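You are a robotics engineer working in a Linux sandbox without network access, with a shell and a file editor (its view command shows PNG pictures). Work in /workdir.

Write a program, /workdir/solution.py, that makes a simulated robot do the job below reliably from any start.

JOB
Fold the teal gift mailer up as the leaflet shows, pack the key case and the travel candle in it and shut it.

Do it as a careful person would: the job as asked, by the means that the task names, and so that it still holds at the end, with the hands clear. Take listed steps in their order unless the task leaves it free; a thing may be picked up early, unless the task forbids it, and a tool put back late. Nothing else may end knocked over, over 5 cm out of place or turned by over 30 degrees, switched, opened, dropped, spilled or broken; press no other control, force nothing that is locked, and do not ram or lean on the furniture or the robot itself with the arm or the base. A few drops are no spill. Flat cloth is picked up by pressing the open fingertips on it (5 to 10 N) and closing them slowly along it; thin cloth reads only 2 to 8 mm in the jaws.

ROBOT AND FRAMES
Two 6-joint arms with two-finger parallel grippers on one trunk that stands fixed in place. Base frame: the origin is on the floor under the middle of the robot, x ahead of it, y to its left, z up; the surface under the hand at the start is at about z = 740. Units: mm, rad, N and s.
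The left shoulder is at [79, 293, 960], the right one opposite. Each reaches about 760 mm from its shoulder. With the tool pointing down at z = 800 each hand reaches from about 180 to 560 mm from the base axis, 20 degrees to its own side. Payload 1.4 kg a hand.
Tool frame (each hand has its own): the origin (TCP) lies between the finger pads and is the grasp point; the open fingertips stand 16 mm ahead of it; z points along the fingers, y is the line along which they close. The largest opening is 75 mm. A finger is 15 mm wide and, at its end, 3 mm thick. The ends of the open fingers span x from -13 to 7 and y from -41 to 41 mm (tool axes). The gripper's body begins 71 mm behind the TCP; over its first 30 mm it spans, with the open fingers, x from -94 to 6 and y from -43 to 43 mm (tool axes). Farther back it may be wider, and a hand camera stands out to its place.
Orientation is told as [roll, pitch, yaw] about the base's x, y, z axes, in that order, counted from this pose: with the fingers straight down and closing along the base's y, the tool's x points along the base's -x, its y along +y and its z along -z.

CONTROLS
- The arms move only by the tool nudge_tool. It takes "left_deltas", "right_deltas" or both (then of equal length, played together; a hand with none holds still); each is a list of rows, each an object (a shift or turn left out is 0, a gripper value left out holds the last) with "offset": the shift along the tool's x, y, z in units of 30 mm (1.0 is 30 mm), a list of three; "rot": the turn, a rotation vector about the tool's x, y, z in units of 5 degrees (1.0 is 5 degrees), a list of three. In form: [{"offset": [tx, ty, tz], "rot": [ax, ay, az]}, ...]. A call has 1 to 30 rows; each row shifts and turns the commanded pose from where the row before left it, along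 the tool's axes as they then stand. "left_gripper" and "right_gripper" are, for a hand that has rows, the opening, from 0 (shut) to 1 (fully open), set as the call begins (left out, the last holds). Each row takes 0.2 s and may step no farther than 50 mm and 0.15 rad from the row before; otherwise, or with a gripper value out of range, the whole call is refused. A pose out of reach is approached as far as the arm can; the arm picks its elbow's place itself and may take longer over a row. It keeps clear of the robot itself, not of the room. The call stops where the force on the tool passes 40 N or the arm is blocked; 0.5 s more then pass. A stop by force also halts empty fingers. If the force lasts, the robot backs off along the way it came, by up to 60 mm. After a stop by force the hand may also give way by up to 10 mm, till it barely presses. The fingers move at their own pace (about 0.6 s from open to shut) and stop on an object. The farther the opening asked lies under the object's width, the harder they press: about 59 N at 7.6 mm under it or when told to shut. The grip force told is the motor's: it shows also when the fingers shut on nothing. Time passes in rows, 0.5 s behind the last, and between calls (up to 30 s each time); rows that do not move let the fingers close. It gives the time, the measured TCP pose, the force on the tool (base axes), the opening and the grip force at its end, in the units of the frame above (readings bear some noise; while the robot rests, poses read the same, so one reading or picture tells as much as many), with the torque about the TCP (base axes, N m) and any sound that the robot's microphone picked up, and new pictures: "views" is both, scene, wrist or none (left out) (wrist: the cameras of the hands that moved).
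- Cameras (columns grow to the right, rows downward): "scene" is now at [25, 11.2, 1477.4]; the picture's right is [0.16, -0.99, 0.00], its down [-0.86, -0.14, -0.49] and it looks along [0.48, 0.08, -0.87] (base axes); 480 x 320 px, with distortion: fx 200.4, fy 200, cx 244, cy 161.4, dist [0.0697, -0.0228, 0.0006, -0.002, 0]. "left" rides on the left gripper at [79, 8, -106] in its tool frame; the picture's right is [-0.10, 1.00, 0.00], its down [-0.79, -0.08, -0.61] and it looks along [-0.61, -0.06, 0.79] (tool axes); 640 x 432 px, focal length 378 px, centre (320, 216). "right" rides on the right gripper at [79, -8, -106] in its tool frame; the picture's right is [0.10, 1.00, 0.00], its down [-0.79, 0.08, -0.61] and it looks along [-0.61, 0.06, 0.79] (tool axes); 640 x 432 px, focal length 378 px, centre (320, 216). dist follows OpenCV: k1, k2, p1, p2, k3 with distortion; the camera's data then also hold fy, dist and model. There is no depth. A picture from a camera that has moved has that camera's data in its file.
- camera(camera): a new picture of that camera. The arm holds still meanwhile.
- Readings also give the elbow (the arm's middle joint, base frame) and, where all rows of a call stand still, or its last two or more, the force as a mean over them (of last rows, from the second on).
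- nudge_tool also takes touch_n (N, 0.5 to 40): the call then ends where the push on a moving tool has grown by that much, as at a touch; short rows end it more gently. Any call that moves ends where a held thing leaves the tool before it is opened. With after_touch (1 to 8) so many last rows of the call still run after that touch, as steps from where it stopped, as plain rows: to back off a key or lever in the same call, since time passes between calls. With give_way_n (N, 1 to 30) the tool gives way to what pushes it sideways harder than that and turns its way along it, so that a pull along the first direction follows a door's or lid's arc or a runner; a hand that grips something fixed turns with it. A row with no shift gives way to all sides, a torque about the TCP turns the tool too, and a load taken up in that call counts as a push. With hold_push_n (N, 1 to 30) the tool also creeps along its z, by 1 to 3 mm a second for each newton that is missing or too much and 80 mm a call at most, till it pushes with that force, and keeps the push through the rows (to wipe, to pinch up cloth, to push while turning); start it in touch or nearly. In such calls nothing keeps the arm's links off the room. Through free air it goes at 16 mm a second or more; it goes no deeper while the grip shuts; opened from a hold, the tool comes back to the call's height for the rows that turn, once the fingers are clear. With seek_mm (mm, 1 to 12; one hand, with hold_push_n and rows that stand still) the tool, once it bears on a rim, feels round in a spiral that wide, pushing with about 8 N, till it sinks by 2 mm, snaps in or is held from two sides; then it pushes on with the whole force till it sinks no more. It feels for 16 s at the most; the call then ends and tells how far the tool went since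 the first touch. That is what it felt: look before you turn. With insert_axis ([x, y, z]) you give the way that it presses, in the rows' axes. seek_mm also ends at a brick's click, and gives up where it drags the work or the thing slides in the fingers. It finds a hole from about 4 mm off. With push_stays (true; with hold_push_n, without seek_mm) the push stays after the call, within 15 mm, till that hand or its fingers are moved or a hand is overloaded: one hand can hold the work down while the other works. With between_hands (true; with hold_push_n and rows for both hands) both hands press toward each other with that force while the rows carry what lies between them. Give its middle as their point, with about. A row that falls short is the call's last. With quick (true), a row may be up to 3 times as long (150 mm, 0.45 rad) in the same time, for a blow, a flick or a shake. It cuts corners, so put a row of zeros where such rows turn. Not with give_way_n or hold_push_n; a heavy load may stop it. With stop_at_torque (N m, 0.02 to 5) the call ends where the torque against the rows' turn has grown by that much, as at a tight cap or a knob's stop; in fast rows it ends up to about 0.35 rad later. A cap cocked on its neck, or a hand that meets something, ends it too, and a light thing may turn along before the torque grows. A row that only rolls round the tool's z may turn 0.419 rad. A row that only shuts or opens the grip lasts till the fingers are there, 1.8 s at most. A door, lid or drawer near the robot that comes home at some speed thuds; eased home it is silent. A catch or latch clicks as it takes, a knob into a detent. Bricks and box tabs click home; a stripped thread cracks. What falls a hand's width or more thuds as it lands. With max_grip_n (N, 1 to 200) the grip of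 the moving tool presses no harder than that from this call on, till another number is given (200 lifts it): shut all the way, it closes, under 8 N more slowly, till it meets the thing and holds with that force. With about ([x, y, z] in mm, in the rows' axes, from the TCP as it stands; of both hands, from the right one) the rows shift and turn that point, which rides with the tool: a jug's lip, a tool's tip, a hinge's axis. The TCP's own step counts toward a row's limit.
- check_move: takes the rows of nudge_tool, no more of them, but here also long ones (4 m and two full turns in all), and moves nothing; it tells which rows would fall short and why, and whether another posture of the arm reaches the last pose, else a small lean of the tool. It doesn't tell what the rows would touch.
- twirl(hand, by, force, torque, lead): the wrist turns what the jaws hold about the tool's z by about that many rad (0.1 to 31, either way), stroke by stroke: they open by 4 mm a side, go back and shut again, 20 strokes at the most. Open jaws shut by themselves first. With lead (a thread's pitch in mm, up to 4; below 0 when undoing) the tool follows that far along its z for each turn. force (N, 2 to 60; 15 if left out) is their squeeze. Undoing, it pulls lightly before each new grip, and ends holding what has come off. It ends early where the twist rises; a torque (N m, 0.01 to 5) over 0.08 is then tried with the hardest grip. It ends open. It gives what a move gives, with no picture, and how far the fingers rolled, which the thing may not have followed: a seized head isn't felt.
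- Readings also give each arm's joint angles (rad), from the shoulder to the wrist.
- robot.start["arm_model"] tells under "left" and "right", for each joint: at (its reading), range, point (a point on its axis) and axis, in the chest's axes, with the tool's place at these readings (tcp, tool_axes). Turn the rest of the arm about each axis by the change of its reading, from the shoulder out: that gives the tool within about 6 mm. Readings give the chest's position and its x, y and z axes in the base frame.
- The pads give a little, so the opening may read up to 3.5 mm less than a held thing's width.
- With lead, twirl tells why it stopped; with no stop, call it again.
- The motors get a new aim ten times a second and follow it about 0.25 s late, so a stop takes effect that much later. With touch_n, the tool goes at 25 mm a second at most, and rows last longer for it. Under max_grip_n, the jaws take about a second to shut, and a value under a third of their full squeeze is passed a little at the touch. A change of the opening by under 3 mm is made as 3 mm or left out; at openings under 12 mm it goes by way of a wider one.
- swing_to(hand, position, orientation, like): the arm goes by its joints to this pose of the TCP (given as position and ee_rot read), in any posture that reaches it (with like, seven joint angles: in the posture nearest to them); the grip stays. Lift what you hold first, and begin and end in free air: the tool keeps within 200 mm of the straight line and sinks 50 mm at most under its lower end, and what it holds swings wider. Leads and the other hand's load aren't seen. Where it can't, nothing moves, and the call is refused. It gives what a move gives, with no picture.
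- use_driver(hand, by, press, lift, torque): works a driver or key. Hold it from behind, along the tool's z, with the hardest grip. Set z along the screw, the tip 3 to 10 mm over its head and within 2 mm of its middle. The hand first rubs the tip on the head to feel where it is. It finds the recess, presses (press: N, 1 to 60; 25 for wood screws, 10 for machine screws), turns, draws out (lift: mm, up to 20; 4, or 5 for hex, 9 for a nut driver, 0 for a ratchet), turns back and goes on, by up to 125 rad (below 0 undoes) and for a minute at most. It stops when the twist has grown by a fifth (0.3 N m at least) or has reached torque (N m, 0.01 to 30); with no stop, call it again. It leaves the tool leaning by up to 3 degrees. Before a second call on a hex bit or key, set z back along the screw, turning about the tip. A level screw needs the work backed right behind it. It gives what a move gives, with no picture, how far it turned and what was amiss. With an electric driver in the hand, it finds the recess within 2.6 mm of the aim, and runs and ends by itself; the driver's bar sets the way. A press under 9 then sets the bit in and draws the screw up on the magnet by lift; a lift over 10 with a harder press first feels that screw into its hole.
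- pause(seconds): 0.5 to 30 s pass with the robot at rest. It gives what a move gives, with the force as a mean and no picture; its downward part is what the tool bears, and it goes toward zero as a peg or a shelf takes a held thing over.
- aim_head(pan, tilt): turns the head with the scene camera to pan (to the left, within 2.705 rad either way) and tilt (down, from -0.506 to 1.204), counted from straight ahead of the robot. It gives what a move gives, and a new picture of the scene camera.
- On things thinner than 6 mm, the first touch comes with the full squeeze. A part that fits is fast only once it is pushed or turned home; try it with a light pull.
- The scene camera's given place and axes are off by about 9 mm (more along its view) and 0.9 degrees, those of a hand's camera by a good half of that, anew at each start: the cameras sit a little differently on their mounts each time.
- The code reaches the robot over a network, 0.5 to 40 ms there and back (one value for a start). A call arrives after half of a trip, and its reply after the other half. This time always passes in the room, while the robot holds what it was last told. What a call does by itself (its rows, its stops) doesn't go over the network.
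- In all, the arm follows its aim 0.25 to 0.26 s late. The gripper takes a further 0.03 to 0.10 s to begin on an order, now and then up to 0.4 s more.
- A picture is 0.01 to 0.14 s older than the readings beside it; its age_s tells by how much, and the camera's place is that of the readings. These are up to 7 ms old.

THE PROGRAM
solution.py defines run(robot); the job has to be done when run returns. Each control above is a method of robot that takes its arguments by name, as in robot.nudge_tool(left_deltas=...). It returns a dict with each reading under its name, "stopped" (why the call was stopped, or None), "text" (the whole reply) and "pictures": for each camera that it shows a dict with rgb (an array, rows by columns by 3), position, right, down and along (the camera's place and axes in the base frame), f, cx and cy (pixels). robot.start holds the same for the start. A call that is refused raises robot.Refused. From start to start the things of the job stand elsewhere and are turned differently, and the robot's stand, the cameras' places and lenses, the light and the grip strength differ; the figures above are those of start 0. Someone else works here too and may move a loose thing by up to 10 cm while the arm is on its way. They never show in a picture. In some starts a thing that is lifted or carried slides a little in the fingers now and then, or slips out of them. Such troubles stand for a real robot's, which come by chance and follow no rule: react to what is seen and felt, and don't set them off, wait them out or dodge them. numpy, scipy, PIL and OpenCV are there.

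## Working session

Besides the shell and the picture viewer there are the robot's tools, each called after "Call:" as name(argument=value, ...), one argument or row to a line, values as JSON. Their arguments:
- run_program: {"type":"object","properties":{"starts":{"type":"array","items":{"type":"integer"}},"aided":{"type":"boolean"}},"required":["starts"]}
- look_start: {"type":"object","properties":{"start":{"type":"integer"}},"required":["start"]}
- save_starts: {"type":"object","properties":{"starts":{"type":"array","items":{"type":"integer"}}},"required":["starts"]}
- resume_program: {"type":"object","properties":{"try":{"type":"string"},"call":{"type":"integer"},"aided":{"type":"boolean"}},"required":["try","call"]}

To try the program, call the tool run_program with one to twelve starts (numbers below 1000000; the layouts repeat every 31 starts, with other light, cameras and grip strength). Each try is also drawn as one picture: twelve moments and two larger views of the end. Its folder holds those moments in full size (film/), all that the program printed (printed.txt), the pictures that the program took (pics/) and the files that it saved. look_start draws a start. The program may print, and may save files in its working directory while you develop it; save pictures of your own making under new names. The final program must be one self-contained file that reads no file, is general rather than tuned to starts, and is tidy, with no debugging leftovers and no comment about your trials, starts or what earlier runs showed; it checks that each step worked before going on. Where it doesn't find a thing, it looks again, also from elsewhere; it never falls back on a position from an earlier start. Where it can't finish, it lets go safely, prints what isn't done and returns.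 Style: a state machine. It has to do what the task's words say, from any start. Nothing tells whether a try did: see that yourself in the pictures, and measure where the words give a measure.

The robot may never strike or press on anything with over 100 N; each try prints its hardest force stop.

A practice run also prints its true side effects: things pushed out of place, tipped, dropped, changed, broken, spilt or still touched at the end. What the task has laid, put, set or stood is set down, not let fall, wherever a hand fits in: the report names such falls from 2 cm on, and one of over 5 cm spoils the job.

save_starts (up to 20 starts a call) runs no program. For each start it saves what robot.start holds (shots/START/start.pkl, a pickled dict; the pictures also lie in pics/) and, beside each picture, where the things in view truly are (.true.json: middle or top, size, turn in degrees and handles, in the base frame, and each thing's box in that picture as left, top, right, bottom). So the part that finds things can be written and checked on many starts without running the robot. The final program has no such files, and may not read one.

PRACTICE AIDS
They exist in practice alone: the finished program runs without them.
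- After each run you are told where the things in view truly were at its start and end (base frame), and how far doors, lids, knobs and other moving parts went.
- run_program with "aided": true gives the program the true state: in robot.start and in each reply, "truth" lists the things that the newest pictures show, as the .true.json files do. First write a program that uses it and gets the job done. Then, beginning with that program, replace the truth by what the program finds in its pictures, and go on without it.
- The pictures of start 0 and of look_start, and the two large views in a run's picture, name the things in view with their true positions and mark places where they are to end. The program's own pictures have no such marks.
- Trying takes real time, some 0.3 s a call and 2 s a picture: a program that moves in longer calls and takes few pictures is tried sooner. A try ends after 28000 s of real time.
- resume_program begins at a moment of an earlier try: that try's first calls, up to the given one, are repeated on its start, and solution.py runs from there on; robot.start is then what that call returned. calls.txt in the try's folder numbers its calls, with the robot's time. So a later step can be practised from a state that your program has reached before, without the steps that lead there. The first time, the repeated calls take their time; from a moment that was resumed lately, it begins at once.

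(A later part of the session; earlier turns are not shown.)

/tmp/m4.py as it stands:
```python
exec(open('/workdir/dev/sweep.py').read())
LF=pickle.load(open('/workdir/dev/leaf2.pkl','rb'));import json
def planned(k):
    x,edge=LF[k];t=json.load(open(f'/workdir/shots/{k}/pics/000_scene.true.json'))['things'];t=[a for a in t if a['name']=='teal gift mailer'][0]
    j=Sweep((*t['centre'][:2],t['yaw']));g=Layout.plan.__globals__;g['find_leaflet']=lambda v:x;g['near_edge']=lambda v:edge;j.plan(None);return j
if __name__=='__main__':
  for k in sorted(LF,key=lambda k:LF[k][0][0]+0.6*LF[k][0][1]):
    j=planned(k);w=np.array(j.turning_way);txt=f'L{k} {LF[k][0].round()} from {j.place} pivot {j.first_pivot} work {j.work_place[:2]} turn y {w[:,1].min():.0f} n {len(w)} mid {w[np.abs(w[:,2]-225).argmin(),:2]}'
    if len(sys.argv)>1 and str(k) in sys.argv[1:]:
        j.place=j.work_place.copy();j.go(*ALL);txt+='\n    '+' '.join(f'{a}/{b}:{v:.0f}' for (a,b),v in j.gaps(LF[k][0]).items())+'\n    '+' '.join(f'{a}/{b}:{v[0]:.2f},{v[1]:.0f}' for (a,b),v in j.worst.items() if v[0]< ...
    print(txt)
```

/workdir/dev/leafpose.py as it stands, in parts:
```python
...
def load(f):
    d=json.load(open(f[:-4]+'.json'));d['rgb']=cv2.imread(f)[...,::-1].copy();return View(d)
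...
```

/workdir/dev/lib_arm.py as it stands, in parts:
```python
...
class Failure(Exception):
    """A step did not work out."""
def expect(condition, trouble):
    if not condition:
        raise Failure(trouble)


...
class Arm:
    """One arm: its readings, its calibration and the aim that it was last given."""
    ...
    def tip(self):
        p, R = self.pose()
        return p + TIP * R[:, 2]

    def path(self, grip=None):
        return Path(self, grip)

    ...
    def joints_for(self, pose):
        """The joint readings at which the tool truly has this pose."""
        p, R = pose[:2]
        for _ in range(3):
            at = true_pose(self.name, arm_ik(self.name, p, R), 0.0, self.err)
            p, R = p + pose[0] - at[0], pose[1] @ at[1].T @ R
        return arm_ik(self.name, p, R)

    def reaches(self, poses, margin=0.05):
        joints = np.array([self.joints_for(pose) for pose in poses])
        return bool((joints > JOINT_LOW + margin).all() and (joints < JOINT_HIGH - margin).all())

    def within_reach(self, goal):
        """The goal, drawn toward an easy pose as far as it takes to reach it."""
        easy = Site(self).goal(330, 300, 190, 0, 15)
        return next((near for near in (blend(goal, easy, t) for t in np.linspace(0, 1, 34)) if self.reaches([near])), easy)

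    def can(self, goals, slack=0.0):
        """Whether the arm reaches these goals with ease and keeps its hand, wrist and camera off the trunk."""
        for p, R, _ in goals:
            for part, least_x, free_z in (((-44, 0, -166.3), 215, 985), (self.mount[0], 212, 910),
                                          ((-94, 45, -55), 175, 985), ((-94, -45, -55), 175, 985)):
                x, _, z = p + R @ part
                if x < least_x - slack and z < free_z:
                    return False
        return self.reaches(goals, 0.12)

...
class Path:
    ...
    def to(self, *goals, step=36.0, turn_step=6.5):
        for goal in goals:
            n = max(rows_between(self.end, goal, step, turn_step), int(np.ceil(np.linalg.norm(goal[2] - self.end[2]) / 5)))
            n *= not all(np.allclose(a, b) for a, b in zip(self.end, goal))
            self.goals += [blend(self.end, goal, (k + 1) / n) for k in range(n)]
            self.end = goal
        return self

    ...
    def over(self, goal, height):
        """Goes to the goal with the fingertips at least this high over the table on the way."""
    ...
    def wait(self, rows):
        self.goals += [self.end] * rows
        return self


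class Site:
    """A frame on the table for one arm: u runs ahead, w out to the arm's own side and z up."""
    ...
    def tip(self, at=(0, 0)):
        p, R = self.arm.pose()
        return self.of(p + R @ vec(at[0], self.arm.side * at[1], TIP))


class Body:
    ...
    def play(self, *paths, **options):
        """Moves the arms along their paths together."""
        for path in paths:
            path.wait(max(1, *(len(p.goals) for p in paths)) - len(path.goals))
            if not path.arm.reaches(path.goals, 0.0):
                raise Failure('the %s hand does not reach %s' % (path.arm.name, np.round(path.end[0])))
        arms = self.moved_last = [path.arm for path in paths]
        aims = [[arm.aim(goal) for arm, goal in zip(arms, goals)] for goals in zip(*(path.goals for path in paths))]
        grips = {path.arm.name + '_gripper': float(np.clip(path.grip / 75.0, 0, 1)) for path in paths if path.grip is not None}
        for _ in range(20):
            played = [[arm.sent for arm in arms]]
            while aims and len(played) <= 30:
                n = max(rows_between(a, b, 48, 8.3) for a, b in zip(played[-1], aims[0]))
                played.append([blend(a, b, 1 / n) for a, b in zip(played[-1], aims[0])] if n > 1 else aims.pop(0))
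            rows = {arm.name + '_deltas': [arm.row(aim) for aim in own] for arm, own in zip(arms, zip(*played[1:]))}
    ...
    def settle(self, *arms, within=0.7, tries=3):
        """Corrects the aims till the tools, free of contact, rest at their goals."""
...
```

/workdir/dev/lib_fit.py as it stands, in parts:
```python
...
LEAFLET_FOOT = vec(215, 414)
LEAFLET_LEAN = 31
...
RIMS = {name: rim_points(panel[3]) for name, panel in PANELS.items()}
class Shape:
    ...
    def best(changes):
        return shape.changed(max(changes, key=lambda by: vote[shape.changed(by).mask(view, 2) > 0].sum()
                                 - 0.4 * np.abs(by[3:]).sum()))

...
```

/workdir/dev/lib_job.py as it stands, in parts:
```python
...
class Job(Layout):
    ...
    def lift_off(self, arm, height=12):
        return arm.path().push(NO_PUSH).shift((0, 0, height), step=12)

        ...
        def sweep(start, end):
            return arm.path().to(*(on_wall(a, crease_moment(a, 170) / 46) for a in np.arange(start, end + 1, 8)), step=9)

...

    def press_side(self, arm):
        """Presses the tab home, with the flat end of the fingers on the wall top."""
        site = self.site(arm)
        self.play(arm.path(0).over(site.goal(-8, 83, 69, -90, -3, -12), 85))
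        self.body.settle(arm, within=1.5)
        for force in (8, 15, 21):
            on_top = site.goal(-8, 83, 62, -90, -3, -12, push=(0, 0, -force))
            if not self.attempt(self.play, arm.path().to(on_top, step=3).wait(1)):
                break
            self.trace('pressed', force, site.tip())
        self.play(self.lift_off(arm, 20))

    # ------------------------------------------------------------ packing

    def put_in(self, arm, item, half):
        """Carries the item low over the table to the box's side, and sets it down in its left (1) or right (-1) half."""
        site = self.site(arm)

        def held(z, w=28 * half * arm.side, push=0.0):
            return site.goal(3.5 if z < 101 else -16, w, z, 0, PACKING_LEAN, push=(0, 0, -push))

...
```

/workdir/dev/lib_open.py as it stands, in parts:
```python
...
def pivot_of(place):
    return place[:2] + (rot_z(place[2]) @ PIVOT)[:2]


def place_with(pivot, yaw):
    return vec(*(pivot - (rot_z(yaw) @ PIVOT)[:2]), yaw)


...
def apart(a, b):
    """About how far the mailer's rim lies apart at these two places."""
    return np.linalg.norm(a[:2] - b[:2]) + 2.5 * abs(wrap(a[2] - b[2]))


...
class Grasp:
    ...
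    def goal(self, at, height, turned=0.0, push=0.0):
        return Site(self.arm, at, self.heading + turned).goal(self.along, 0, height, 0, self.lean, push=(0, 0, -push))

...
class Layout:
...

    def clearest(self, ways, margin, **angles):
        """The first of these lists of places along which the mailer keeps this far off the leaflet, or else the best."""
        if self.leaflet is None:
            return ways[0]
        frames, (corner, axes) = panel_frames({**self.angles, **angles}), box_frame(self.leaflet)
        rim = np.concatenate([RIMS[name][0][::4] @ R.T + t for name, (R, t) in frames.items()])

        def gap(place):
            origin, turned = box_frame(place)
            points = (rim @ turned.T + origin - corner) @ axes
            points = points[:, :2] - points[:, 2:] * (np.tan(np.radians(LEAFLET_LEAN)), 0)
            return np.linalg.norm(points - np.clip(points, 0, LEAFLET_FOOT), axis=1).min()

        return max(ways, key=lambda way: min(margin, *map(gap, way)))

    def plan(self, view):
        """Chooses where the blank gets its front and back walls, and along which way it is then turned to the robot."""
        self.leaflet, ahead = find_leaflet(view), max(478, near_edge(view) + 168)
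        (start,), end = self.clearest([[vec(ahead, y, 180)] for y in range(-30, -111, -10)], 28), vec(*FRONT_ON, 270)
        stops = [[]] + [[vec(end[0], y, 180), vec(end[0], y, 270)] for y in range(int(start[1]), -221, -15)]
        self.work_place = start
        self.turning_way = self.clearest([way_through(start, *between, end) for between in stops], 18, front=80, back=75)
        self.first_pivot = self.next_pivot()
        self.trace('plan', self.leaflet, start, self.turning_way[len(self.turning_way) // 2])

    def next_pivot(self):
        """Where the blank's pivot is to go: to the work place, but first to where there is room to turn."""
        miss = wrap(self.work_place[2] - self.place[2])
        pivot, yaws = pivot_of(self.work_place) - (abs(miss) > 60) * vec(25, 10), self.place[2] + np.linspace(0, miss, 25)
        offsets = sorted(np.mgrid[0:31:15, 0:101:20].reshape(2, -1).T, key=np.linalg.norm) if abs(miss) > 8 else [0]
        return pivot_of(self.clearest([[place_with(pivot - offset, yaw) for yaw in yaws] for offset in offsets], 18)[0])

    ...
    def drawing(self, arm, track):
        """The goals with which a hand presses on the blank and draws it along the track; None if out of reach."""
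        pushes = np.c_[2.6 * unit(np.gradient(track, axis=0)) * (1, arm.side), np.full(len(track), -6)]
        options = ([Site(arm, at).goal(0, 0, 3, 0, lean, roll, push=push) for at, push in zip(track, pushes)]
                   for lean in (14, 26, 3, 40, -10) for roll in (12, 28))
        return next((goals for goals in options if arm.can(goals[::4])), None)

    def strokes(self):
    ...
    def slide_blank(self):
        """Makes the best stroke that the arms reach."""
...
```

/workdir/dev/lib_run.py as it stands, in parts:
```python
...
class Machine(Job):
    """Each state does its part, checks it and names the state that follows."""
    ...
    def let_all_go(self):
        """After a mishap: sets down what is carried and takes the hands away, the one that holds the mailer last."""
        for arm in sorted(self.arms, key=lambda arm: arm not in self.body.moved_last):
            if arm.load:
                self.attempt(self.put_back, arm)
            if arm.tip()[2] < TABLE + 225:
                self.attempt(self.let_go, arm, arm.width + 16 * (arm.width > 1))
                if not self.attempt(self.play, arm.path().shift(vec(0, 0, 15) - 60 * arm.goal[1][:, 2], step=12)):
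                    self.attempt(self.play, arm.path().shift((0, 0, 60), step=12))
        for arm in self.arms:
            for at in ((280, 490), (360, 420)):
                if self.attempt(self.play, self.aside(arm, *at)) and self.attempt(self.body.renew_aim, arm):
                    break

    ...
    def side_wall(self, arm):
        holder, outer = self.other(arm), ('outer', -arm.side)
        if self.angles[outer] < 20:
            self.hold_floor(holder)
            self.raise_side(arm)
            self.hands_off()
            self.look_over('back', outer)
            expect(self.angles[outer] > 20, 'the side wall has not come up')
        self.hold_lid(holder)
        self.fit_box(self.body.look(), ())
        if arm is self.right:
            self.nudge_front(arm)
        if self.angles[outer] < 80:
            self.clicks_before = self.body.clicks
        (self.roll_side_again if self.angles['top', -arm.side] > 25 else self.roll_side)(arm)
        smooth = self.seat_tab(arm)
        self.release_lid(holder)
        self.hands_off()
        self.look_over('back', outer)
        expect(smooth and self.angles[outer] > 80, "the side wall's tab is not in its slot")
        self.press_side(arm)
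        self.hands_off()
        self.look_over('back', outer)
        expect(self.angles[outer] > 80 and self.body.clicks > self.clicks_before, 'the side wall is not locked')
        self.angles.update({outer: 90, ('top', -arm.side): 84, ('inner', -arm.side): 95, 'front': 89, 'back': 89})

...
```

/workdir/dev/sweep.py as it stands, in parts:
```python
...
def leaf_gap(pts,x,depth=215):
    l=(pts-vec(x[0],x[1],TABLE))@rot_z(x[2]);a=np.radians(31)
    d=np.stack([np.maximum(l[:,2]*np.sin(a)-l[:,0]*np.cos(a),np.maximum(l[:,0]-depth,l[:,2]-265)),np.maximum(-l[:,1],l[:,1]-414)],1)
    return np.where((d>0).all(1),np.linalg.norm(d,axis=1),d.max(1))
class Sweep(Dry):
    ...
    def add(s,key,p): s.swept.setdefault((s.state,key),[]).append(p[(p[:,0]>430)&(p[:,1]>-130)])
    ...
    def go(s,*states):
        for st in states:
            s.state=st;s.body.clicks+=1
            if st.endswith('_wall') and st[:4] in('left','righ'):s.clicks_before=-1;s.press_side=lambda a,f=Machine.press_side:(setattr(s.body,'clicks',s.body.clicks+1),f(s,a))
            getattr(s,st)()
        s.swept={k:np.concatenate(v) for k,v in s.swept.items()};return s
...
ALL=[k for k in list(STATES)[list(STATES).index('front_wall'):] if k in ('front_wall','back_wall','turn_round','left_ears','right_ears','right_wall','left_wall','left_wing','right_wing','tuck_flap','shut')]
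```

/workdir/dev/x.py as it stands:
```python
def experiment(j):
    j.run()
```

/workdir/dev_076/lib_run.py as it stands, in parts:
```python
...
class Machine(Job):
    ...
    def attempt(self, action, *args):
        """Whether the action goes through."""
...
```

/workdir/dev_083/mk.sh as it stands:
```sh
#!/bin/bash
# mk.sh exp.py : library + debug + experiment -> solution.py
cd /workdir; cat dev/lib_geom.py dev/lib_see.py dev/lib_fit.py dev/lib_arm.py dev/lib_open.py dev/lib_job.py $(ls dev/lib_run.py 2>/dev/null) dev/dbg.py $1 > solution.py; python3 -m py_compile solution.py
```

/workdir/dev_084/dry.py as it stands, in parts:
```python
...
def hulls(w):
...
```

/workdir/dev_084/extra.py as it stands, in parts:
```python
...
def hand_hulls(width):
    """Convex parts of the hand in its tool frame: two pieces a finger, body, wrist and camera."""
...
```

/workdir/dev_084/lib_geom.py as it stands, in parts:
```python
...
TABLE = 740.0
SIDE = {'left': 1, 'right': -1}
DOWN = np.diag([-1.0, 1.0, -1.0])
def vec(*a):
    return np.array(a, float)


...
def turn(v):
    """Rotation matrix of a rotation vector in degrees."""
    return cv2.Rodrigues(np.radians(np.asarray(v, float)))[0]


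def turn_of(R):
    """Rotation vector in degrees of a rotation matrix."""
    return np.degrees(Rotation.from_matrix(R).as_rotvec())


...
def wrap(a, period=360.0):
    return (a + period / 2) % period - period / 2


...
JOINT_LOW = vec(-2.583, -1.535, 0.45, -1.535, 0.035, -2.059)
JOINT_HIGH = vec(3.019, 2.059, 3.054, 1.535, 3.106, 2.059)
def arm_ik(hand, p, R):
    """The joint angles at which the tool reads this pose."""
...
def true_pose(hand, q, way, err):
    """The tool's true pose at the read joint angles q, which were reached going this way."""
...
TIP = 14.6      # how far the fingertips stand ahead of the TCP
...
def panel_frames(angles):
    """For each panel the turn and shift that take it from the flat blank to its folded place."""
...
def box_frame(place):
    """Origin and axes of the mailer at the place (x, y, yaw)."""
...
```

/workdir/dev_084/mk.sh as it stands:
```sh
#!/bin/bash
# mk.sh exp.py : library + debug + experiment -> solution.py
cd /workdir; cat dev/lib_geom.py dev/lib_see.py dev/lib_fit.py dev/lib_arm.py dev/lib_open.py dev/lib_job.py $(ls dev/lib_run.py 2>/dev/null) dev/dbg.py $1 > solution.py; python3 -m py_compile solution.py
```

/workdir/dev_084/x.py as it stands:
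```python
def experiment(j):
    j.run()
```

```bash
cd /workdir; python3 - <<'E'
import re
p='dev/lib_arm.py';s=open(p).read()
s=s.replace('''    def reaches(self, poses, margin=0.05):
        joints = np.array([self.joints_for(pose) for pose in poses])
        return bool((joints > JOINT_LOW + margin).all() and (joints < JOINT_HIGH - margin).all())
''','''    def reaches(self, poses, margin=0.05):
        joints = np.array([self.joints_for(pose) for pose in poses])
        return bool((joints > JOINT_LOW + margin).all() and (joints < JOINT_HIGH - margin).all())

    def eased(self, goal, margin=0.035):
        """The goal, with the hand turned about its fingertips as far as it takes to keep the joints off their limits."""
        if self.reaches([goal], margin):
            return goal
        (p, R, push), bounds = goal, (JOINT_LOW + margin, JOINT_HIGH - margin)

        def miss(q):
            at, axes = true_pose(self.name, q, 0.0, self.err)
            return np.r_[at - p + TIP * (axes - R)[:, 2], turn_of(R.T @ axes) * (0.3, 0.1, 0.3)]

        fit = least_squares(miss, np.clip(self.joints_for(goal), *bounds), bounds=bounds)
        expect(np.linalg.norm(fit.fun) < 1.6, 'the %s hand does not reach %s' % (self.name, np.round(p)))
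        return (*true_pose(self.name, fit.x, 0.0, self.err), push)
''')
s=s.replace('''            if not path.arm.reaches(path.goals, 0.0):
                raise Failure('the %s hand does not reach %s' % (path.arm.name, np.round(path.end[0])))
''','''            path.goals = [path.arm.eased(goal) for goal in path.goals]
''')
open(p,'w').write(s)
p='dev/lib_run.py';s=open(p).read()
s=s.replace('''            if arm.tip()[2] < TABLE + 225:
                self.attempt(self.let_go, arm, arm.width + 16 * (arm.width > 1))
''','''            height = arm.tip()[2] - TABLE
            if height < 225:
                self.attempt(self.let_go, arm, arm.width + (arm.width > 1) * (16 if height < 70 else 75))
''')
open(p,'w').write(s)
E
cat > /tmp/r2.py <<'E'
__name__='x'
exec(open('/tmp/m4.py').read())
N,E=pickle.load(open('/workdir/dev/errs.pkl','rb'))
by={}
for i,n in enumerate(N):by[int(n.split('start')[1])%31]=i
import time
class M(Sweep):
    def trace(s,label,*m): s.label=label
    def fake_play(s,*paths,**o):
        for p in paths:
            a=p.arm;p.wait(max(0,1-len(p.goals)))
            if p.grip is not None:a.width=max(p.grip,4.5*('max_grip_n' in o))
            for g in p.goals:
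                t=time.time();e=a.eased(g)
                if e is not g:print(s.state,s.label,a.name,turn_of(g[1].T@e[1]),e[0]+TIP*e[1][:,2]-g[0]-TIP*g[1][:,2],round(time.time()-t,3), (JOINT_HIGH-a.joints_for(e))[3].round(3))
            a.goal=e;a.q=a.q_goal=a.joints_for(e)
        s.add('box',np.zeros((1,3)))
for k in (27,4):
    j=planned(k);j.__class__=M;j.play=j.body.play=j.fake_play;j.label='';j.place=j.work_place.copy()
    for a in j.arms:a.err=E[a.name][by[k]].copy()
    if k==4: j.left.err[3]=9;j.right.err[3]=-9
    print('L',k);j.go(*ALL)
E
python3 /tmp/r2.py; head -60 runs/087_start39/trace.txt | cut -c1-170
```

```text
L 27
tuck_flap tuck over left [ 0.3 -1.  -0. ] [ 0. -0.  0.] 0.008 3.035
tuck_flap tuck over left [ 0.3 -1.  -0. ] [ 0. -0.  0.] 0.006 3.035
tuck_flap tuck over left [ 0.  -0.1 -0. ] [ 0. -0.  0.] 0.005 3.035
shut beak left [ 0.4  1.5 -0. ] [ 0. -0.  0.] 0.008 3.035
L 4
tuck_flap tuck over left [ 0.2 -0.2 -0. ] [ 0. -0.  0.] 0.006 3.035
tuck_flap tuck over left [ 0.8 -1.5 -0. ] [ 0. -0.  0.] 0.007 3.035
tuck_flap tuck over left [ 1.  -2.8 -0. ] [ 0. -0.  0.] 0.007 3.035
tuck_flap tuck over left [ 1.  -2.8 -0. ] [ 0. -0.  0.] 0.007 3.035
tuck_flap tuck over left [ 0.9 -1.8 -0. ] [ 0. -0.  0.] 0.007 3.035
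tuck_flap tuck over left [ 0.6 -0.6 -0. ] [ 0. -0.  0.] 0.006 3.035
shut beak left [ 0.2  1.  -0. ] [ 0. -0.  0.] 0.006 3.035
shut beak left [ 0.8  3.4 -0.1] [ 0. -0.  0.] 0.011 3.035
== 0 survey
4 6s mount [  76.     4.3 -105.2] True  | [ 348.1 -123.1  125.8] 
5 6s mount [  73.3  -13.4 -102.5] True  | [ 348.1 -123.1  125.8] 
7 8s blank [ 357.1 -117.9  125.9] 0.82  | [ 348.1 -123.1  125.8] 
22 30s blank [ 357.2 -117.9  125.9] 0.82  | [ 348.1 -123.1  125.8] 
22 30s calibrated [3, 3] [ 345.4 -120.3  126. ] 0.52  | [ 348.1 -123.1  125.8] 
23 30s plan [484.   48.   -9.6] [ 478. -110.  180.] [ 420. -215.  246.]  | [ 348.1 -123.1  125.8] 
== 23 clear_table
24 30s item travel candle [ 395.4 -483.     0. ] 0.79  | [ 348.1 -123.1  125.8]  [ 397. -487.  749.  107.]
25 30s item key case [245.4 164.1  55.5] 0.86  | [ 348.1 -123.1  125.8]  [ 248.  161.  748. -124.]
28 34s close look travel candle right 0.00 30 [ 397.5 -483.9    0. ] 0.78  | [ 348.1 -123.1  125.8]  [ 397. -487.  749.  107.]
33 38s last look travel candle [ 391.8 -456.9    0. ] 0.05  | [ 348.1 -123.1  125.8]  [ 343. -459.  749.  108.]
35 40s close look travel candle right 0.00 30 [ 340.5 -456.     0. ] 0.33  | [ 348.1 -123.1  125.8]  [ 343. -459.  749.  108.]
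FAIL 35 the travel candle is no longer there
== 39 clear_table
40 45s item travel candle [ 342.  -455.4    0. ] 0.77  | [ 348.1 -123.1  125.8]  [ 343. -459.  749.  108.]
41 45s item key case [246.  164.1  55.5] 0.85  | [ 348.1 -123.1  125.8]  [ 248.  161.  748. -124.]
44 47s close look travel candle right 0.00 30 [ 342.6 -456.3    0. ] 0.77  | [ 348.1 -123.1  125.8]  [ 343. -459.  749.  108.]
46 48s last look travel candle [ 342.3 -454.8    0. ] 0.70  | [ 348.1 -123.1  125.8]  [ 343. -459.  749.  108.]
48 52s gripped [ 345.  -455.2  745.5] 48.30  | [ 348.1 -123.1  125.8] 
53 58s set aside [ 348. -488.] -0.00  | [ 348.1 -123.1  125.8] 
== 54 clear_table
55 60s item travel candle [ 344.4 -486.3    0. ] 0.79  | [ 348.1 -123.1  125.8]  [ 346. -490.  749.  108.]
56 60s item key case [246.  164.1  55.5] 0.85  | [ 348.1 -123.1  125.8]  [ 248.  161.  748. -124.]
60 63s close look key case left 55.50 -12 [248.4 164.7  55.5] 0.77  | [ 347.9 -123.1  125.9]  [ 248.  161.  748. -124.]
63 65s last look key case [248.4 165.6  57. ] 0.76  | [ 347.9 -123.1  125.9]  [ 248.  161.  748. -124.]
65 69s gripped [247.2 164.  747.9] 43.40  | [ 347.9 -123.1  125.9] 
70 76s set aside [396. 376.] -55.50  | [ 348.1 -123.1  125.8] 
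== 71 clear_table
72 78s item travel candle [ 344.4 -486.3    0. ] 0.79  | [ 348.1 -123.1  125.8]  [ 346. -490.  749.  108.]
73 78s item key case [399. 375.   0.] 0.80  | [ 348.1 -123.1  125.8]  [ 400.  372.  748. -180.]
== 73 line_up
74 78s blank [ 345.4 -120.3  126. ] 0.81  | [ 348.1 -123.1  125.8] 
== 77 line_up
78 92s blank [ 501.8 -126.6  138.2] 0.91  | [ 504.6 -129.9  138. ] 
== 81 line_up
82 104s blank [ 486.5 -104.9  175.4] 0.91  | [ 489.8 -107.9  174.9] 
== 85 line_up
86 114s blank [ 482.8 -107.2 -182.1] 0.90  | [ 485.6 -109.8  178.2] 
== 86 calibrate
109 144s blank [ 482.9 -107.1 -182.1] 0.90  | [ 485.9 -109.8  177.9] 
109 144s calibrated [5, 5] [ 482.2 -105.6 -182.1] 1.00  | [ 485.9 -109.8  177.9] 
== 109 front_wall
115 162s under [-45.4 100.1  12.1] ba=3 li=3 | [ 485.3 -110.2  178.1] 6
116 166s held fr=13 | [ 486.  -110.2  178. ] 
117 169s half fr=33 | [ 486.  -110.4  177.8] 
119 176s over [-44.   26.6  28. ] fr=135 | [ 485.8 -110.4  177.8] 
121 199s free fr=81 | [ 485.8 -110.8  178. ] 
123 202s fit [ 481.9 -106.1 -182.1] 0.98 79 fr=81 | [ 485.8 -110.6  177.8] 
== 123 back_wall
130 219s under [-31.4 256.3  12.4] fr=81 ba=3 li=3 | [ 485.8 -110.6  177.8] 
131 224s up fr=81 ba=25 tu=2 | [ 485.8 -110.6  177.8] 
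133 232s held fr=81 ba=25 | [ 486.  -110.3  177.8] 
134 236s over [ -32.4 -103.4  109.4] fr=81 ba=136 li=13 tu=2 | [ 486.  -110.3  177.8] 
136 260s free fr=81 ba=80 | [ 486.  -110.3  177.8] 
138 265s fit [ 482.3 -105.9 -182.1] 0.94 80 fr=81 ba=80 | [ 485.8 -110.   177.9] 
== 138 turn_round
141 277s pinched 4.90 fr=86 ba=78 | [ 484.6 -112.6  177.1] 
144 291s turned fr=81 ba=70 | [425.4 -11.  -91. ] 
146 294s fit [422.   -6.2 -90.8] 0.97 67  | [425.  -10.7 -90.7] 
```

```bash
cd /workdir; cat /tmp/n2.py; cat > /tmp/r3.py <<'E'
__name__='x'
exec(open('/tmp/m4.py').read())
LOG,PICS=pickle.load(open('/workdir/runs/087_start39/log.pkl','rb'))
def rowsof(e,h):
    # commanded poses of the call, backwards from 'sent'
    rows=e['kw'].get(h+'_deltas');p,R=e['arms'][h]['sent'];out=[(p,R)]
    for r in rows[::-1]:
        R=R@turn(vec(*r['rot'])*5).T;p=p-R@vec(*r['offset'])*30;out.append((p,R))
    return out[::-1]
for x,rng in ((vec(484,48,-9.6),range(1,79)),(vec(484,48,-9.6),range(79,215))):
  for e in LOG:
    if e['n'] in rng and e['name']=='nudge_tool':
        for h in SIDE:
            if h+'_deltas' in e['kw']:
                P=[true_pose(h,arm_ik(h,*g),0.0,e['arms'][h]['err']) for g in rowsof(e,h)]
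                g=[leaf_gap(hulls(e['reply'][h+'_width'])[1]@R.T+p,x).min() for p,R in P];k=int(np.argmin(g))
                if g[k]<25:print(e['n'],h,f'{g[k]:.0f} at {k}/{len(g)}',P[k][0]+TIP*P[k][1][:,2],'end',P[-1][0])
E
python3 /tmp/r3.py
```

```text
exec(open('/workdir/dev/dry.py').read())
import glob,os,re
L,P=pickle.load(open('/workdir/runs/087_start39/log.pkl','rb'));T=open('/workdir/runs/087_start39/trace.txt').read().split('\n')
st=[(int(t.split()[1]),t.split()[2]) for t in T if t.startswith('==')];last=None
fix=[e['body']['head_fix'] for e in L if 'body' in e and e['body']['head_fix'][0].any()][0]
for p in P:
    if p['cam']=='scene':
        v=View(p);v.pos,v.axes=v.pos+v.axes@fix[0],v.axes@fix[1];x=find_leaflet(v)
        if x is not None and (last is None or apart(x,last)>7):print(p['n'],[s for n,s in st if n<p['n']][-1],x);last=x
for R_ in ('078','083','085','087'):
  for d in sorted(glob.glob(f'/workdir/runs/{R_}_start*')):
    L,P=pickle.load(open(d+'/log.pkl','rb'));last={}
    for e in L: last.update({t['name']:t for t in e['reply'].get('truth') or []})
    T=open(d+'/trace.txt').read();pr=re.findall(r'pressed 21 \[(.*?)\]',T)
    print(os.path.basename(d)[2:].replace('start',''),[round(last[f'teal gift mailer {s} wall top']['now']) for s in('right','left')],[tuple(round(float(x)) for x in p.split()[1:]) for p in pr],end=' | ')
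76 left -38 at 21/22 [505.4  10.8 724. ] end [501.8  13.2 737.9]
77 left -38 at 0/17 [505.4  10.8 724. ] end [ 318.9  403.  1000.5]
79 left -3 at 14/15 [469.   -3.1 757.7] end [465.6  -0.2 771.6]
80 left -13 at 3/22 [460.3   5.2 727.3] end [315.7 -38.1 742.4]
84 left 18 at 3/14 [421.7 -11.9 728.2] end [381.8 -20.9 738.2]
110 left 4 at 18/19 [429.9  -1.1 745.2] end [430.9   1.9 759.4]
111 left -4 at 1/2 [432.9   9.2 738.6] end [433.9  11.9 752.9]
112 left -4 at 0/2 [432.9   9.2 738.6] end [440.5   5.3 770.2]
113 left -0 at 0/2 [439.8   2.1 756. ] end [435.7   3.6 767.2]
114 left 0 at 3/31 [428.9   6.  729.6] end [431.6 -32.7 796.3]
115 left 8 at 8/9 [433.6 -17.6 761.5] end [430.3  -8.1 772.1]
116 left -2 at 4/19 [440.3 -13.  750.6] end [437.   -3.4 761.1]
117 left -2 at 0/14 [440.3 -13.  750.6] end [436.1  -7.4 775. ]
119 left 5 at 0/16 [439.4 -17.  764.5] end [424.3 -84.4 769. ]
121 left 16 at 8/11 [442.8 -40.4 796.4] end [439.8 -15.8 846.8]
150 left -2 at 9/26 [489.  111.9 739.4] end [445.1  54.9 769.1]
182 left -11 at 17/18 [508.7  56.8 832.9] end [511.5  69.7 839.2]
183 left -12 at 1/2 [507.9  56.7 832.2] end [510.8  69.6 838.4]
184 left -3 at 0/6 [507.9  56.7 832.2] end [510.8  69.6 838.4]
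185 left -3 at 0/11 [507.9  56.7 832.2] end [459.5  83.9 826. ]
```

```bash
cd /workdir; python3 - <<'E'
p='dev/lib_open.py';s=open(p).read()
old=s[s.index('    def clearest(self'):s.index('    def plan(self')]
new='''    def off_leaflet(self, points):
        """How far these points keep off the leaflet, which leans back."""
        if self.leaflet is None:
            return np.inf
        corner, axes = box_frame(self.leaflet)
        points = (points - corner) @ axes
        points = points[:, :2] - points[:, 2:] * (np.tan(np.radians(LEAFLET_LEAN)), 0)
        return np.linalg.norm(points - np.clip(points, 0, LEAFLET_FOOT), axis=1).min()

    def clearest(self, ways, margin, **angles):
        """The first of these lists of places along which the mailer keeps this far off the leaflet, or else the best."""
        rim = np.concatenate([RIMS[name][0][::4] @ R.T + t for name, (R, t) in panel_frames({**self.angles, **angles}).items()])
        return max(ways, key=lambda way: min(margin, *(self.off_leaflet(rim @ R.T + p) for p, R in map(box_frame, way))))

'''
s=s.replace(old,new)
s=s.replace('''        return next((goals for goals in options if arm.can(goals[::4])), None)
''','''        hand = np.concatenate(hand_hulls(0))
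        return next((goals for goals in options
                     if min(self.off_leaflet(hand @ R.T + p) for p, R, _ in goals) > 20 and arm.can(goals[::4])), None)
''')
open(p,'w').write(s)
E
grep -n "def hand_hulls" -A22 dev/lib_see.py; grep -n "LEAFLET" dev/lib_fit.py | head
cat > /tmp/r4.py <<'E'
__name__='x'
exec(open('/tmp/m4.py').read())
class Tell(Sweep):
    def fake_play(s,*paths,**o):
        for p in paths:
            if p.goals:s.g=min(s.g,*[leaf_gap(hulls(0)[1]@q[1].T+q[0],s.x).min() for q in p.goals])
            p.arm.goal=p.end
            if p.end[2].any():s.tr[p.arm.name]=p.end[0]+TIP*p.end[1][:,2]
for k in sorted(LF,key=lambda k:LF[k][0][0]+0.6*LF[k][0][1])[:int(sys.argv[1])]:
    j=planned(k);j.__class__=Tell;j.play=j.body.play=j.fake_play;j.x=LF[k][0];txt=f'L{k} {j.x.round()} {j.place}'
    for a in j.arms:a.goal=Site(a).goal(280,490,240)
    for n in range(9):
        if apart(j.place,j.work_place)<20:break
        j.g=999;j.tr={};start=pivot_of(j.place);shift=j.next_pivot()-start;miss=wrap(j.work_place[2]-j.place[2])
        try:j.slide_blank()
        except Failure as e:txt+=' FAIL';break
        lim=0 if len(j.tr)==1 else 40 if np.linalg.norm(shift)<70 else 10
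        j.place=place_with(start+shift,j.place[2]+np.clip(miss,-lim,lim));txt+=f' |{len(j.tr)} gap {j.g:.0f} yaw {j.place[2]:.0f}'
    print(txt)
E
python3 /tmp/r4.py 31
```

```text
95:LEAFLET_FOOT = vec(215, 414)
96:LEAFLET_LEAN = 31
97:LEAFLET_DRAWINGS = vec((354, 225, 36, 22), (256, 228, 28, 24), (155, 228, 28, 24), (60, 226, 28, 30), (360, 143, 26, 29),
104:    drawn = np.linalg.norm((spots[:, None] - LEAFLET_DRAWINGS[:, :2]) / LEAFLET_DRAWINGS[:, 2:], axis=-1).min(1) < 1
105:    points = np.c_[np.zeros(len(spots)), spots] @ rot_y(LEAFLET_LEAN).T
L8 [482.  48. -10.] [ 348. -123.  126.] |2 gap 6 yaw 136 |2 gap 38 yaw 176 |2 gap 31 yaw 180
L1 [630.  42.   2.] [414. -82.  76.] |2 gap 75 yaw 86 |2 gap 42 yaw 126 |2 gap 86 yaw 166 |2 gap 125 yaw 180
L19 [642.  44.   9.] [ 397.  -67. -107.] |2 gap 43 yaw -147 |2 gap 74 yaw -180 |2 gap 153 yaw -180
L30 [592. 138.   2.] [298.  89. -82.] |2 gap 70 yaw -92 |2 gap 26 yaw -132 |2 gap 32 yaw -172 |2 gap 36 yaw -180
L4 [676.   8.  15.] [ 466. -114. -114.] |2 gap 36 yaw -154 |2 gap 81 yaw -180
L10 [710. -46.  17.] [403. -59.   1.] |2 gap 136 yaw 11 |2 gap 104 yaw 51 |2 gap 71 yaw 91 |2 gap 96 yaw 131 |2 gap 139 yaw 171 |2 gap 178 yaw 180
L11 [632. 100.   6.] [430. -62. -91.] |2 gap 39 yaw -131 |2 gap 39 yaw -171 |2 gap 50 yaw -180
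L2 [596. 168.   2.] [ 344.   55. -110.] |2 gap 79 yaw -120 |2 gap 23 yaw -160 |2 gap 64 yaw -180
L20 [700.   0.  19.] [ 420. -180.  -25.] |2 gap 82 yaw -65 |2 gap 111 yaw -105 |2 gap 55 yaw -145 |2 gap 66 yaw -180
L27 [604. 172. -19.] [418.  71.  44.] |2 gap 144 yaw 54 |2 gap 23 yaw 94 |2 gap 45 yaw 134 |2 gap 91 yaw 174 |2 gap 132 yaw 180
L29 [682.  66.  19.] [440.   5.   9.] |2 gap 110 yaw 19 |2 gap 144 yaw 59 |2 gap 35 yaw 99 |2 gap 96 yaw 139 |2 gap 139 yaw 179
L5 [680.  80.  -1.] [488. -92.  20.] |2 gap 137 yaw 60 |2 gap 44 yaw 100 |2 gap 126 yaw 140 |2 gap 166 yaw 180
L21 [730.  10.  11.] [ 431. -227.   85.] |2 gap 144 yaw 95 |2 gap 129 yaw 135 |2 gap 172 yaw 175
L6 [702.  86.  14.] [ 460.  110. -117.] |2 gap 77 yaw -127 |2 gap 84 yaw -167 |2 gap 105 yaw -180
L23 [776. -34.  16.] [513. -48.  49.] |2 gap 194 yaw 59 |2 gap 90 yaw 99 |2 gap 154 yaw 139 |2 gap 197 yaw 179
L28 [744.  22.  16.] [408. -56. -57.] |2 gap 143 yaw -67 |2 gap 140 yaw -107 |2 gap 100 yaw -147 |2 gap 114 yaw -180
L13 [710.  86.   6.] [ 466.  -43. -128.] |2 gap 100 yaw -168 |2 gap 116 yaw -180
L9 [668. 158.   2.] [386. -30.  12.] |2 gap 185 yaw 22 |2 gap 136 yaw 62 |2 gap 63 yaw 102 |2 gap 100 yaw 142 |2 gap 162 yaw 180
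L26 [702. 106.   0.] [ 465.   -1. -113.] |2 gap 137 yaw -123 |2 gap 62 yaw -163 |2 gap 110 yaw -180
L17 [650. 196.  -1.] [502.  33.  62.] |2 gap 49 yaw 72 |2 gap 68 yaw 112 |2 gap 103 yaw 152 |2 gap 157 yaw 180
L18 [650. 210.   0.] [ 317.  106. -118.] |2 gap 121 yaw -128 |2 gap 117 yaw -168 |2 gap 122 yaw -180
L0 [686. 156.  13.] [477.  52. 150.] |2 gap 182 yaw 160 |2 gap 164 yaw 180
L3 [744.  82.   0.] [376. -16. -82.] |2 gap 264 yaw -92 |2 gap 129 yaw -132 |2 gap 119 yaw -172 |2 gap 149 yaw -180
L12 [738. 102.   2.] [438. -76. 140.] |2 gap 265 yaw 150 |2 gap 181 yaw 180
L16 [706. 158.   1.] [ 434.   64. -118.] |2 gap 153 yaw -128 |2 gap 109 yaw -168 |2 gap 125 yaw -180
L22 [788.  28.   5.] [ 536. -111.  125.] |2 gap 151 yaw 165 |2 gap 250 yaw 180
L15 [704. 172.  -8.] [504.  80.   3.] |2 gap 111 yaw 13 |2 gap 178 yaw 53 |2 gap 135 yaw 93 |2 gap 129 yaw 133 |2 gap 174 yaw 173 |2 gap 213 yaw 180
L7 [702. 182.  -5.] [544.  -1. 107.] |2 gap 139 yaw 117 |2 gap 154 yaw 157 |2 gap 201 yaw 180
L14 [738. 170.  -6.] [ 461.  108. -147.] |2 gap 161 yaw -157 |2 gap 153 yaw -180
L25 [748. 218.   8.] [ 412.   60. -114.] |2 gap 208 yaw -124 |2 gap 141 yaw -164 |2 gap 186 yaw -180
L24 [828. 152.  22.] [471.  25.  54.] |2 gap 295 yaw 64 |2 gap 199 yaw 104 |2 gap 228 yaw 144 |2 gap 291 yaw 180
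```

```bash
cd /workdir; for s in 61 66; do awk '/== .* right_wall/,/== .* left_wall/' runs/087_start$s/trace.txt | tail -22 | cut -c1-190; echo; done
```

```text
166 392s down [-12.9  39.2  49.3] fr=81 ba=90 li=2 beL=80 oR=90 tR=70 iR=42 feR=90 beR=90 | [442.7  -8.  -89.9] 
167 393s closing [-10.5  40.8  41.9] 48.40 fr=81 ba=90 li=2 beL=80 oR=90 tR=72 iR=49 feR=90 beR=90 | [442.7  -8.  -89.9] 
168 395s closing [-10.4  48.9  25.3] 42.60 fr=82 ba=90 li=2 beL=80 oR=90 tR=77 iR=65 feR=90 beR=90 | [442.7  -8.  -89.9] 
169 396s closing [-10.   57.4  24.3] 31.90 fr=82 ba=90 li=2 beL=80 oR=90 tR=79 iR=72 feR=90 beR=90 | [442.4  -8.  -89.8] 
170 397s closing [-8.7 72.6 23.8] 17.10 fr=82 ba=90 li=2 beL=80 oR=89 tR=73 iR=96 feR=89 beR=89 | [442.7  -8.  -89.9] 
171 399s roll 7 [-6.8 74.6 25.9] 17.40 fr=82 ba=91 li=2 beL=80 oR=89 tR=73 iR=100 feR=89 beR=89 | [443.4  -8.2 -89.1] 1
172 400s roll 11 [-7.3 76.  23.8] 17.40 fr=82 ba=91 beL=80 oR=90 tR=70 iR=105 feR=90 beR=90 | [443.7  -8.5 -89.2] 
173 402s roll 14 [-8.1 77.4 22.4] 17.40 fr=82 ba=91 beL=80 oR=90 tR=69 iR=109 feR=90 beR=90 | [443.7  -8.5 -89.2] 
174 403s roll 17 [-8.2 78.9 20.9] 18.00 fr=82 ba=91 beL=80 oR=90 tR=71 iR=109 feR=90 beR=90 | [443.7  -8.5 -89.2] 
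175 404s roll 20 [-8.2 79.2 20.2] 18.80 fr=82 ba=91 beL=80 oR=90 tR=71 iR=109 feR=90 beR=90 | [443.7  -8.5 -89.2] 
177 407s roll 12 [-19.2  77.1  11.5] 16.20 fr=82 ba=91 beL=80 oR=90 tR=72 iR=109 feR=90 beR=90 | [442.7  -8.  -89.9] 
178 409s roll 19 [-19.4  78.7   9.9] 18.60 fr=82 ba=91 beL=80 oR=90 tR=72 iR=108 feR=90 beR=90 | [442.7  -8.  -89.9] 
179 411s out fr=81 feL=86 beL=80 oR=90 tR=71 iR=108 feR=90 beR=90 | [441.3  -7.7 -90.3] 
180 412s open ba=91 feL=86 beL=80 oR=90 tR=71 iR=108 feR=90 beR=90 | [441.2  -7.9 -90.1] 
181 414s away fr=81 ba=91 oR=90 tR=71 iR=108 feR=90 beR=90 | [441.4  -7.7 -90.3] 
183 417s fit [432.1  -4.3 -90.4] 0.94 90 88 feL=86 beL=80 oR=90 tR=71 iR=108 feR=90 beR=90 | [441.3  -7.7 -90.3] 
188 424s pressed 8 [-13.6  85.4  62. ] fr=82 ba=91 oR=90 tR=72 iR=108 feR=89 beR=90 | [441.4  -7.7 -90.3] 
189 425s pressed 15 [-14.7  85.   59.5] fr=82 ba=82 oR=90 tR=75 iR=104 feR=90 beR=89 | [441.4  -7.7 -90.3] 
190 426s pressed 21 [-15.4  84.4  57.8] fr=82 ba=82 oR=90 tR=80 iR=99 feR=89 beR=89 | [441.4  -7.7 -90.3] 
   SOUND 191 heard: click
193 432s fit [433.2  -5.  -89.9] 0.97 87 88 feL=86 beL=80 oR=90 tR=80 iR=99 feR=89 beR=89 | [441.7  -8.  -90.3] 
== 193 left_wall

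185 409s down [-12.6  43.9  44.9] fr=81 ba=90 li=2 beL=80 oR=90 tR=72 iR=50 feR=90 beR=90 | [420.6   1.  -90.2] 
186 411s closing [-9.5 42.  36.1] 48.20 fr=82 ba=90 li=2 beL=80 oR=90 tR=75 iR=54 feR=90 beR=90 | [421.3   1.  -90.1] 
187 412s closing [-8.2 49.2 27.7] 40.60 fr=82 ba=90 li=2 beL=80 oR=90 tR=79 iR=63 feR=90 beR=90 | [420.6   1.3 -90.4] 
188 413s closing [-8.2 58.3 22.9] 30.50 fr=82 ba=90 li=2 beL=80 oR=90 tR=81 iR=73 feR=90 beR=90 | [420.6   1.5 -90.4] 
189 414s closing [-8.1 73.3 23. ] 16.20 fr=82 ba=90 li=2 beL=80 oR=89 tR=74 iR=98 feR=89 beR=89 | [420.6   2.  -90.2] 
190 416s roll 7 [-6.1 75.1 24.6] 16.50 fr=81 ba=90 li=2 beL=80 oR=90 tR=70 iR=104 feR=92 beR=90 | [421.6   1.3 -89.7] 
191 418s roll 11 [-5.8 78.1 22.9] 16.50 fr=81 ba=90 beL=80 oR=90 tR=69 iR=109 feR=91 beR=91 | [422.3   1.3 -89.4] 
192 419s roll 14 [-5.8 80.2 21.2] 17.10 fr=81 ba=90 beL=80 oR=90 tR=70 iR=110 feR=90 beR=90 | [422.3   1.3 -89.4] 
193 420s roll 17 [-5.9 80.7 20.9] 18.50 fr=81 ba=90 beL=80 oR=90 tR=71 iR=109 feR=90 beR=90 | [422.3   1.3 -89.4] 
194 421s roll 20 [-5.9 81.6 20.4] 19.90 fr=82 ba=90 beL=80 oR=90 tR=71 iR=109 feR=90 beR=90 | [422.3   1.3 -89.4] 
196 425s roll 12 [-17.2  77.    9.1] 16.80 fr=82 ba=90 li=2 feL=89 beL=80 oR=90 tR=71 iR=109 feR=90 beR=90 | [422.6   4.3 -90.4] 
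197 427s roll 19 [-16.   79.1   8.8] 19.30 fr=82 ba=90 li=2 feL=89 beL=80 oR=90 tR=71 iR=109 feR=90 beR=90 | [422.7   4.  -89.9] 
198 429s out ba=90 li=2 feL=89 beL=80 oR=90 tR=70 iR=109 feR=90 beR=90 | [422.2   4.1 -90.1] 
199 430s open ba=90 feL=89 beL=80 oR=90 tR=70 iR=109 feR=90 beR=90 | [422.2   4.1 -90.1] 
200 431s away fr=81 ba=90 oR=90 tR=70 iR=109 feR=90 beR=90 | [422.4   4.3 -90.3] 
202 435s fit [426.9   5.8 -89.9] 0.93 89 88 feL=89 beL=80 oR=90 tR=70 iR=109 feR=90 beR=90 | [422.3   4.3 -90.3] 
207 442s pressed 8 [-10.9  83.4  65.2] fr=81 ba=82 oR=90 tR=71 iR=108 feR=90 beR=90 | [422.4   4.3 -90.3] 
208 443s pressed 15 [-11.5  83.5  63.9] fr=82 ba=82 oR=90 tR=76 iR=103 feR=90 beR=90 | [422.4   4.3 -90.3] 
   SOUND 209 heard: click
209 444s pressed 21 [-11.6  84.1  63.4] fr=82 ba=82 oR=90 tR=80 iR=99 feR=90 beR=90 | [422.6   4.3 -90.4] 
212 449s fit [426.8   6.  -90. ] 0.92 87 88 feL=89 beL=80 oR=90 tR=80 iR=99 feR=89 beR=89 | [422.3   4.3 -90.3] 
== 212 left_wall
```

```bash
cd /workdir; python3 - <<'E'
p='dev/lib_job.py';s=open(p).read()
old=s[s.index('    def press_side(self'):s.index('    # ------------------------------------------------------------ packing')]
new='''    def press_side(self, arm, clicks_before):
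        """Presses the tab home, with the flat end of the fingers on the wall top: the later it clicks, the harder."""
        site = self.site(arm)
        self.play(arm.path(0).over(site.goal(-8, 83, 69, -90, -3, -12), 85))
        self.body.settle(arm, within=1.5)
        for force in (8, 15, 21, 26):
            last = force > 20 and self.body.clicks > clicks_before
            on_top = site.goal(-8, 83, 62, -90, -3, -12, push=(0, 0, -force))
            if not self.attempt(self.play, arm.path().to(on_top, step=3).wait(1)) or last:
                break
            self.trace('pressed', force, site.tip())
        self.trace('last press', site.tip())
        self.play(self.lift_off(arm, 20))

'''
s=s.replace(old,new);open(p,'w').write(s)
p='dev/lib_run.py';s=open(p).read()
s=s.replace("self.press_side(arm)","self.press_side(arm, self.clicks_before)");open(p,'w').write(s)
p='dev/sweep.py';s=open(p).read()
s=s.replace("lambda a,f=Machine.press_side:(setattr(s.body,'clicks',s.body.clicks+1),f(s,a))","lambda a,c,f=Machine.press_side:(setattr(s.body,'clicks',s.body.clicks+1),f(s,a,c))");open(p,'w').write(s)
E
cat > /tmp/r5.py <<'E'
exec(open('/workdir/dev/dry.py').read())
import glob
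def rowsof(e,h):
    rows=e['kw'].get(h+'_deltas');p,R=e['arms'][h]['sent'];out=[(p,R)]
    for r in rows[::-1]:
        R=R@turn(vec(*r['rot'])*5).T;p=p-R@vec(*r['offset'])*30;out.append((p,R))
    return out[::-1]
for R_ in ('076','078','083','085','087'):
  for d in sorted(glob.glob(f'/workdir/runs/{R_}_start*')):
    T=open(d+'/trace.txt').read().split('\n');st=None;bad=[]
    for t in T:
        if t.startswith('=='):st=t.split()[2]
        if t.startswith('FAIL') and st=='line_up':bad.append(int(t.split()[1]))
    if not bad:continue
    L,P=pickle.load(open(d+'/log.pkl','rb'))
    for n in bad:
        e=[x for x in L if x['n']==n][0];print(d,n,e['reply']['stopped'][:70],'blank',e['job']['place'])
        if 'row' not in e['reply']['stopped']:continue
        k=int(re.search(r'row (\d+)',e['reply']['stopped'])[1])
        for h in SIDE:
            if h+'_deltas' in e['kw']:
                W=rowsof(e,h);tip=lambda g:g[0]+TIP*g[1][:,2]
                rd=vec(*e['reply'][h+'_position']),Rotation.from_euler('xyz',e['reply'][h+'_ee_rot']).as_matrix()@DOWN
                print('  ',h,len(W)-1,'from',tip(W[0]),'row',k,tip(W[min(k,len(W)-1)]),'end',tip(W[-1]),'read',tip(rd),'F',vec(*e['reply'][h+'_contact_force']),'q',np.round(arm_ik(h,*rd),2).tolist())
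E
python3 /tmp/r5.py
```

```text
/workdir/runs/078_start29 69 stopped in row 13 (left hand): the force on the tool passed its limit  blank [512.6 -68.  109.4]
   left 13 from [445.9  93.1 754.6] row 13 [279.   -6.5 731. ] end [279.   -6.5 731. ] read [320.6  32.7 744.2] F [-1.7  1.3  0. ] q [0.67, 0.64, 1.94, 0.38, 1.46, 0.67]
   right 13 from [ 299.2 -177.2  757.8] row 13 [ 460.7 -282.5  729.6] end [ 460.7 -282.5  729.6] read [ 399.  -259.8  744.1] F [ 3.3 -0.4  0.1] q [-0.01, 0.7, 1.84, 0.59, 1.34, 0.02]
/workdir/runs/078_start4 43 stopped in row 13 (right hand): the arm was blocked (hand on something blank [ 466.5 -118.3 -113.8]
   left 13 from [535.3  33.8 766. ] row 13 [460.5 103.8 727.2] end [460.5 103.8 727.2] read [494.4  77.1 753.9] F [ 0.8 -0.7 -0.4] q [0.4, 0.84, 1.52, 0.4, 1.47, 0.41]
   right 13 from [ 579.  -262.2  753.9] row 13 [ 440.9 -228.1  724.1] end [ 440.9 -228.1  724.1] read [ 534.  -235.4  767.1] F [-6.6  0.6  0.2] q [0.04, 0.79, 1.57, 0.39, 1.37, 0.16]
/workdir/runs/083_start35 43 stopped in row 13 (right hand): the arm was blocked (hand on something blank [ 470.9 -116.2 -113.7]
   left 13 from [532.8  32.5 764.1] row 13 [452.9 101.7 725.5] end [452.9 101.7 725.5] read [491.2  72.4 753.8] F [-0.4  0.4 -0.1] q [0.41, 0.83, 1.55, 0.37, 1.47, 0.41]
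   right 13 from [ 579.7 -262.4  756.4] row 13 [ 435.  -230.7  725.5] end [ 435.  -230.7  725.5] read [ 526.7 -237.   766.7] F [-4.6  0.2 -1.5] q [0.04, 0.77, 1.61, 0.38, 1.36, 0.16]
/workdir/runs/087_start58 54 stopped in row 21 (left hand): the force on the tool passed its limit  blank [530.5 -60.1 106.3]
   left 21 from [503.8 108.5 751.2] row 21 [289.8  22.2 733.1] end [289.8  22.2 733.1] read [337.6  43.3 744.7] F [-3.1  1.1  1.5] q [0.49, 0.72, 1.91, 0.35, 1.11, 0.47]
   right 21 from [ 393.5 -191.9  754.7] row 21 [ 517.2 -232.6  727.9] end [ 517.2 -232.6  727.9] read [ 509.3 -226.9  744.8] F [-0.8  0.   1.4] q [0.07, 0.86, 1.51, 0.52, 1.36, 0.13]
```

```bash
cd /workdir
python3 dev/tidy.py /tmp/tidy_try.py; dev/mk.sh dev/x.py
```

```text
unknown names {'hand_hulls'} | lines 1909 | longest 130
```

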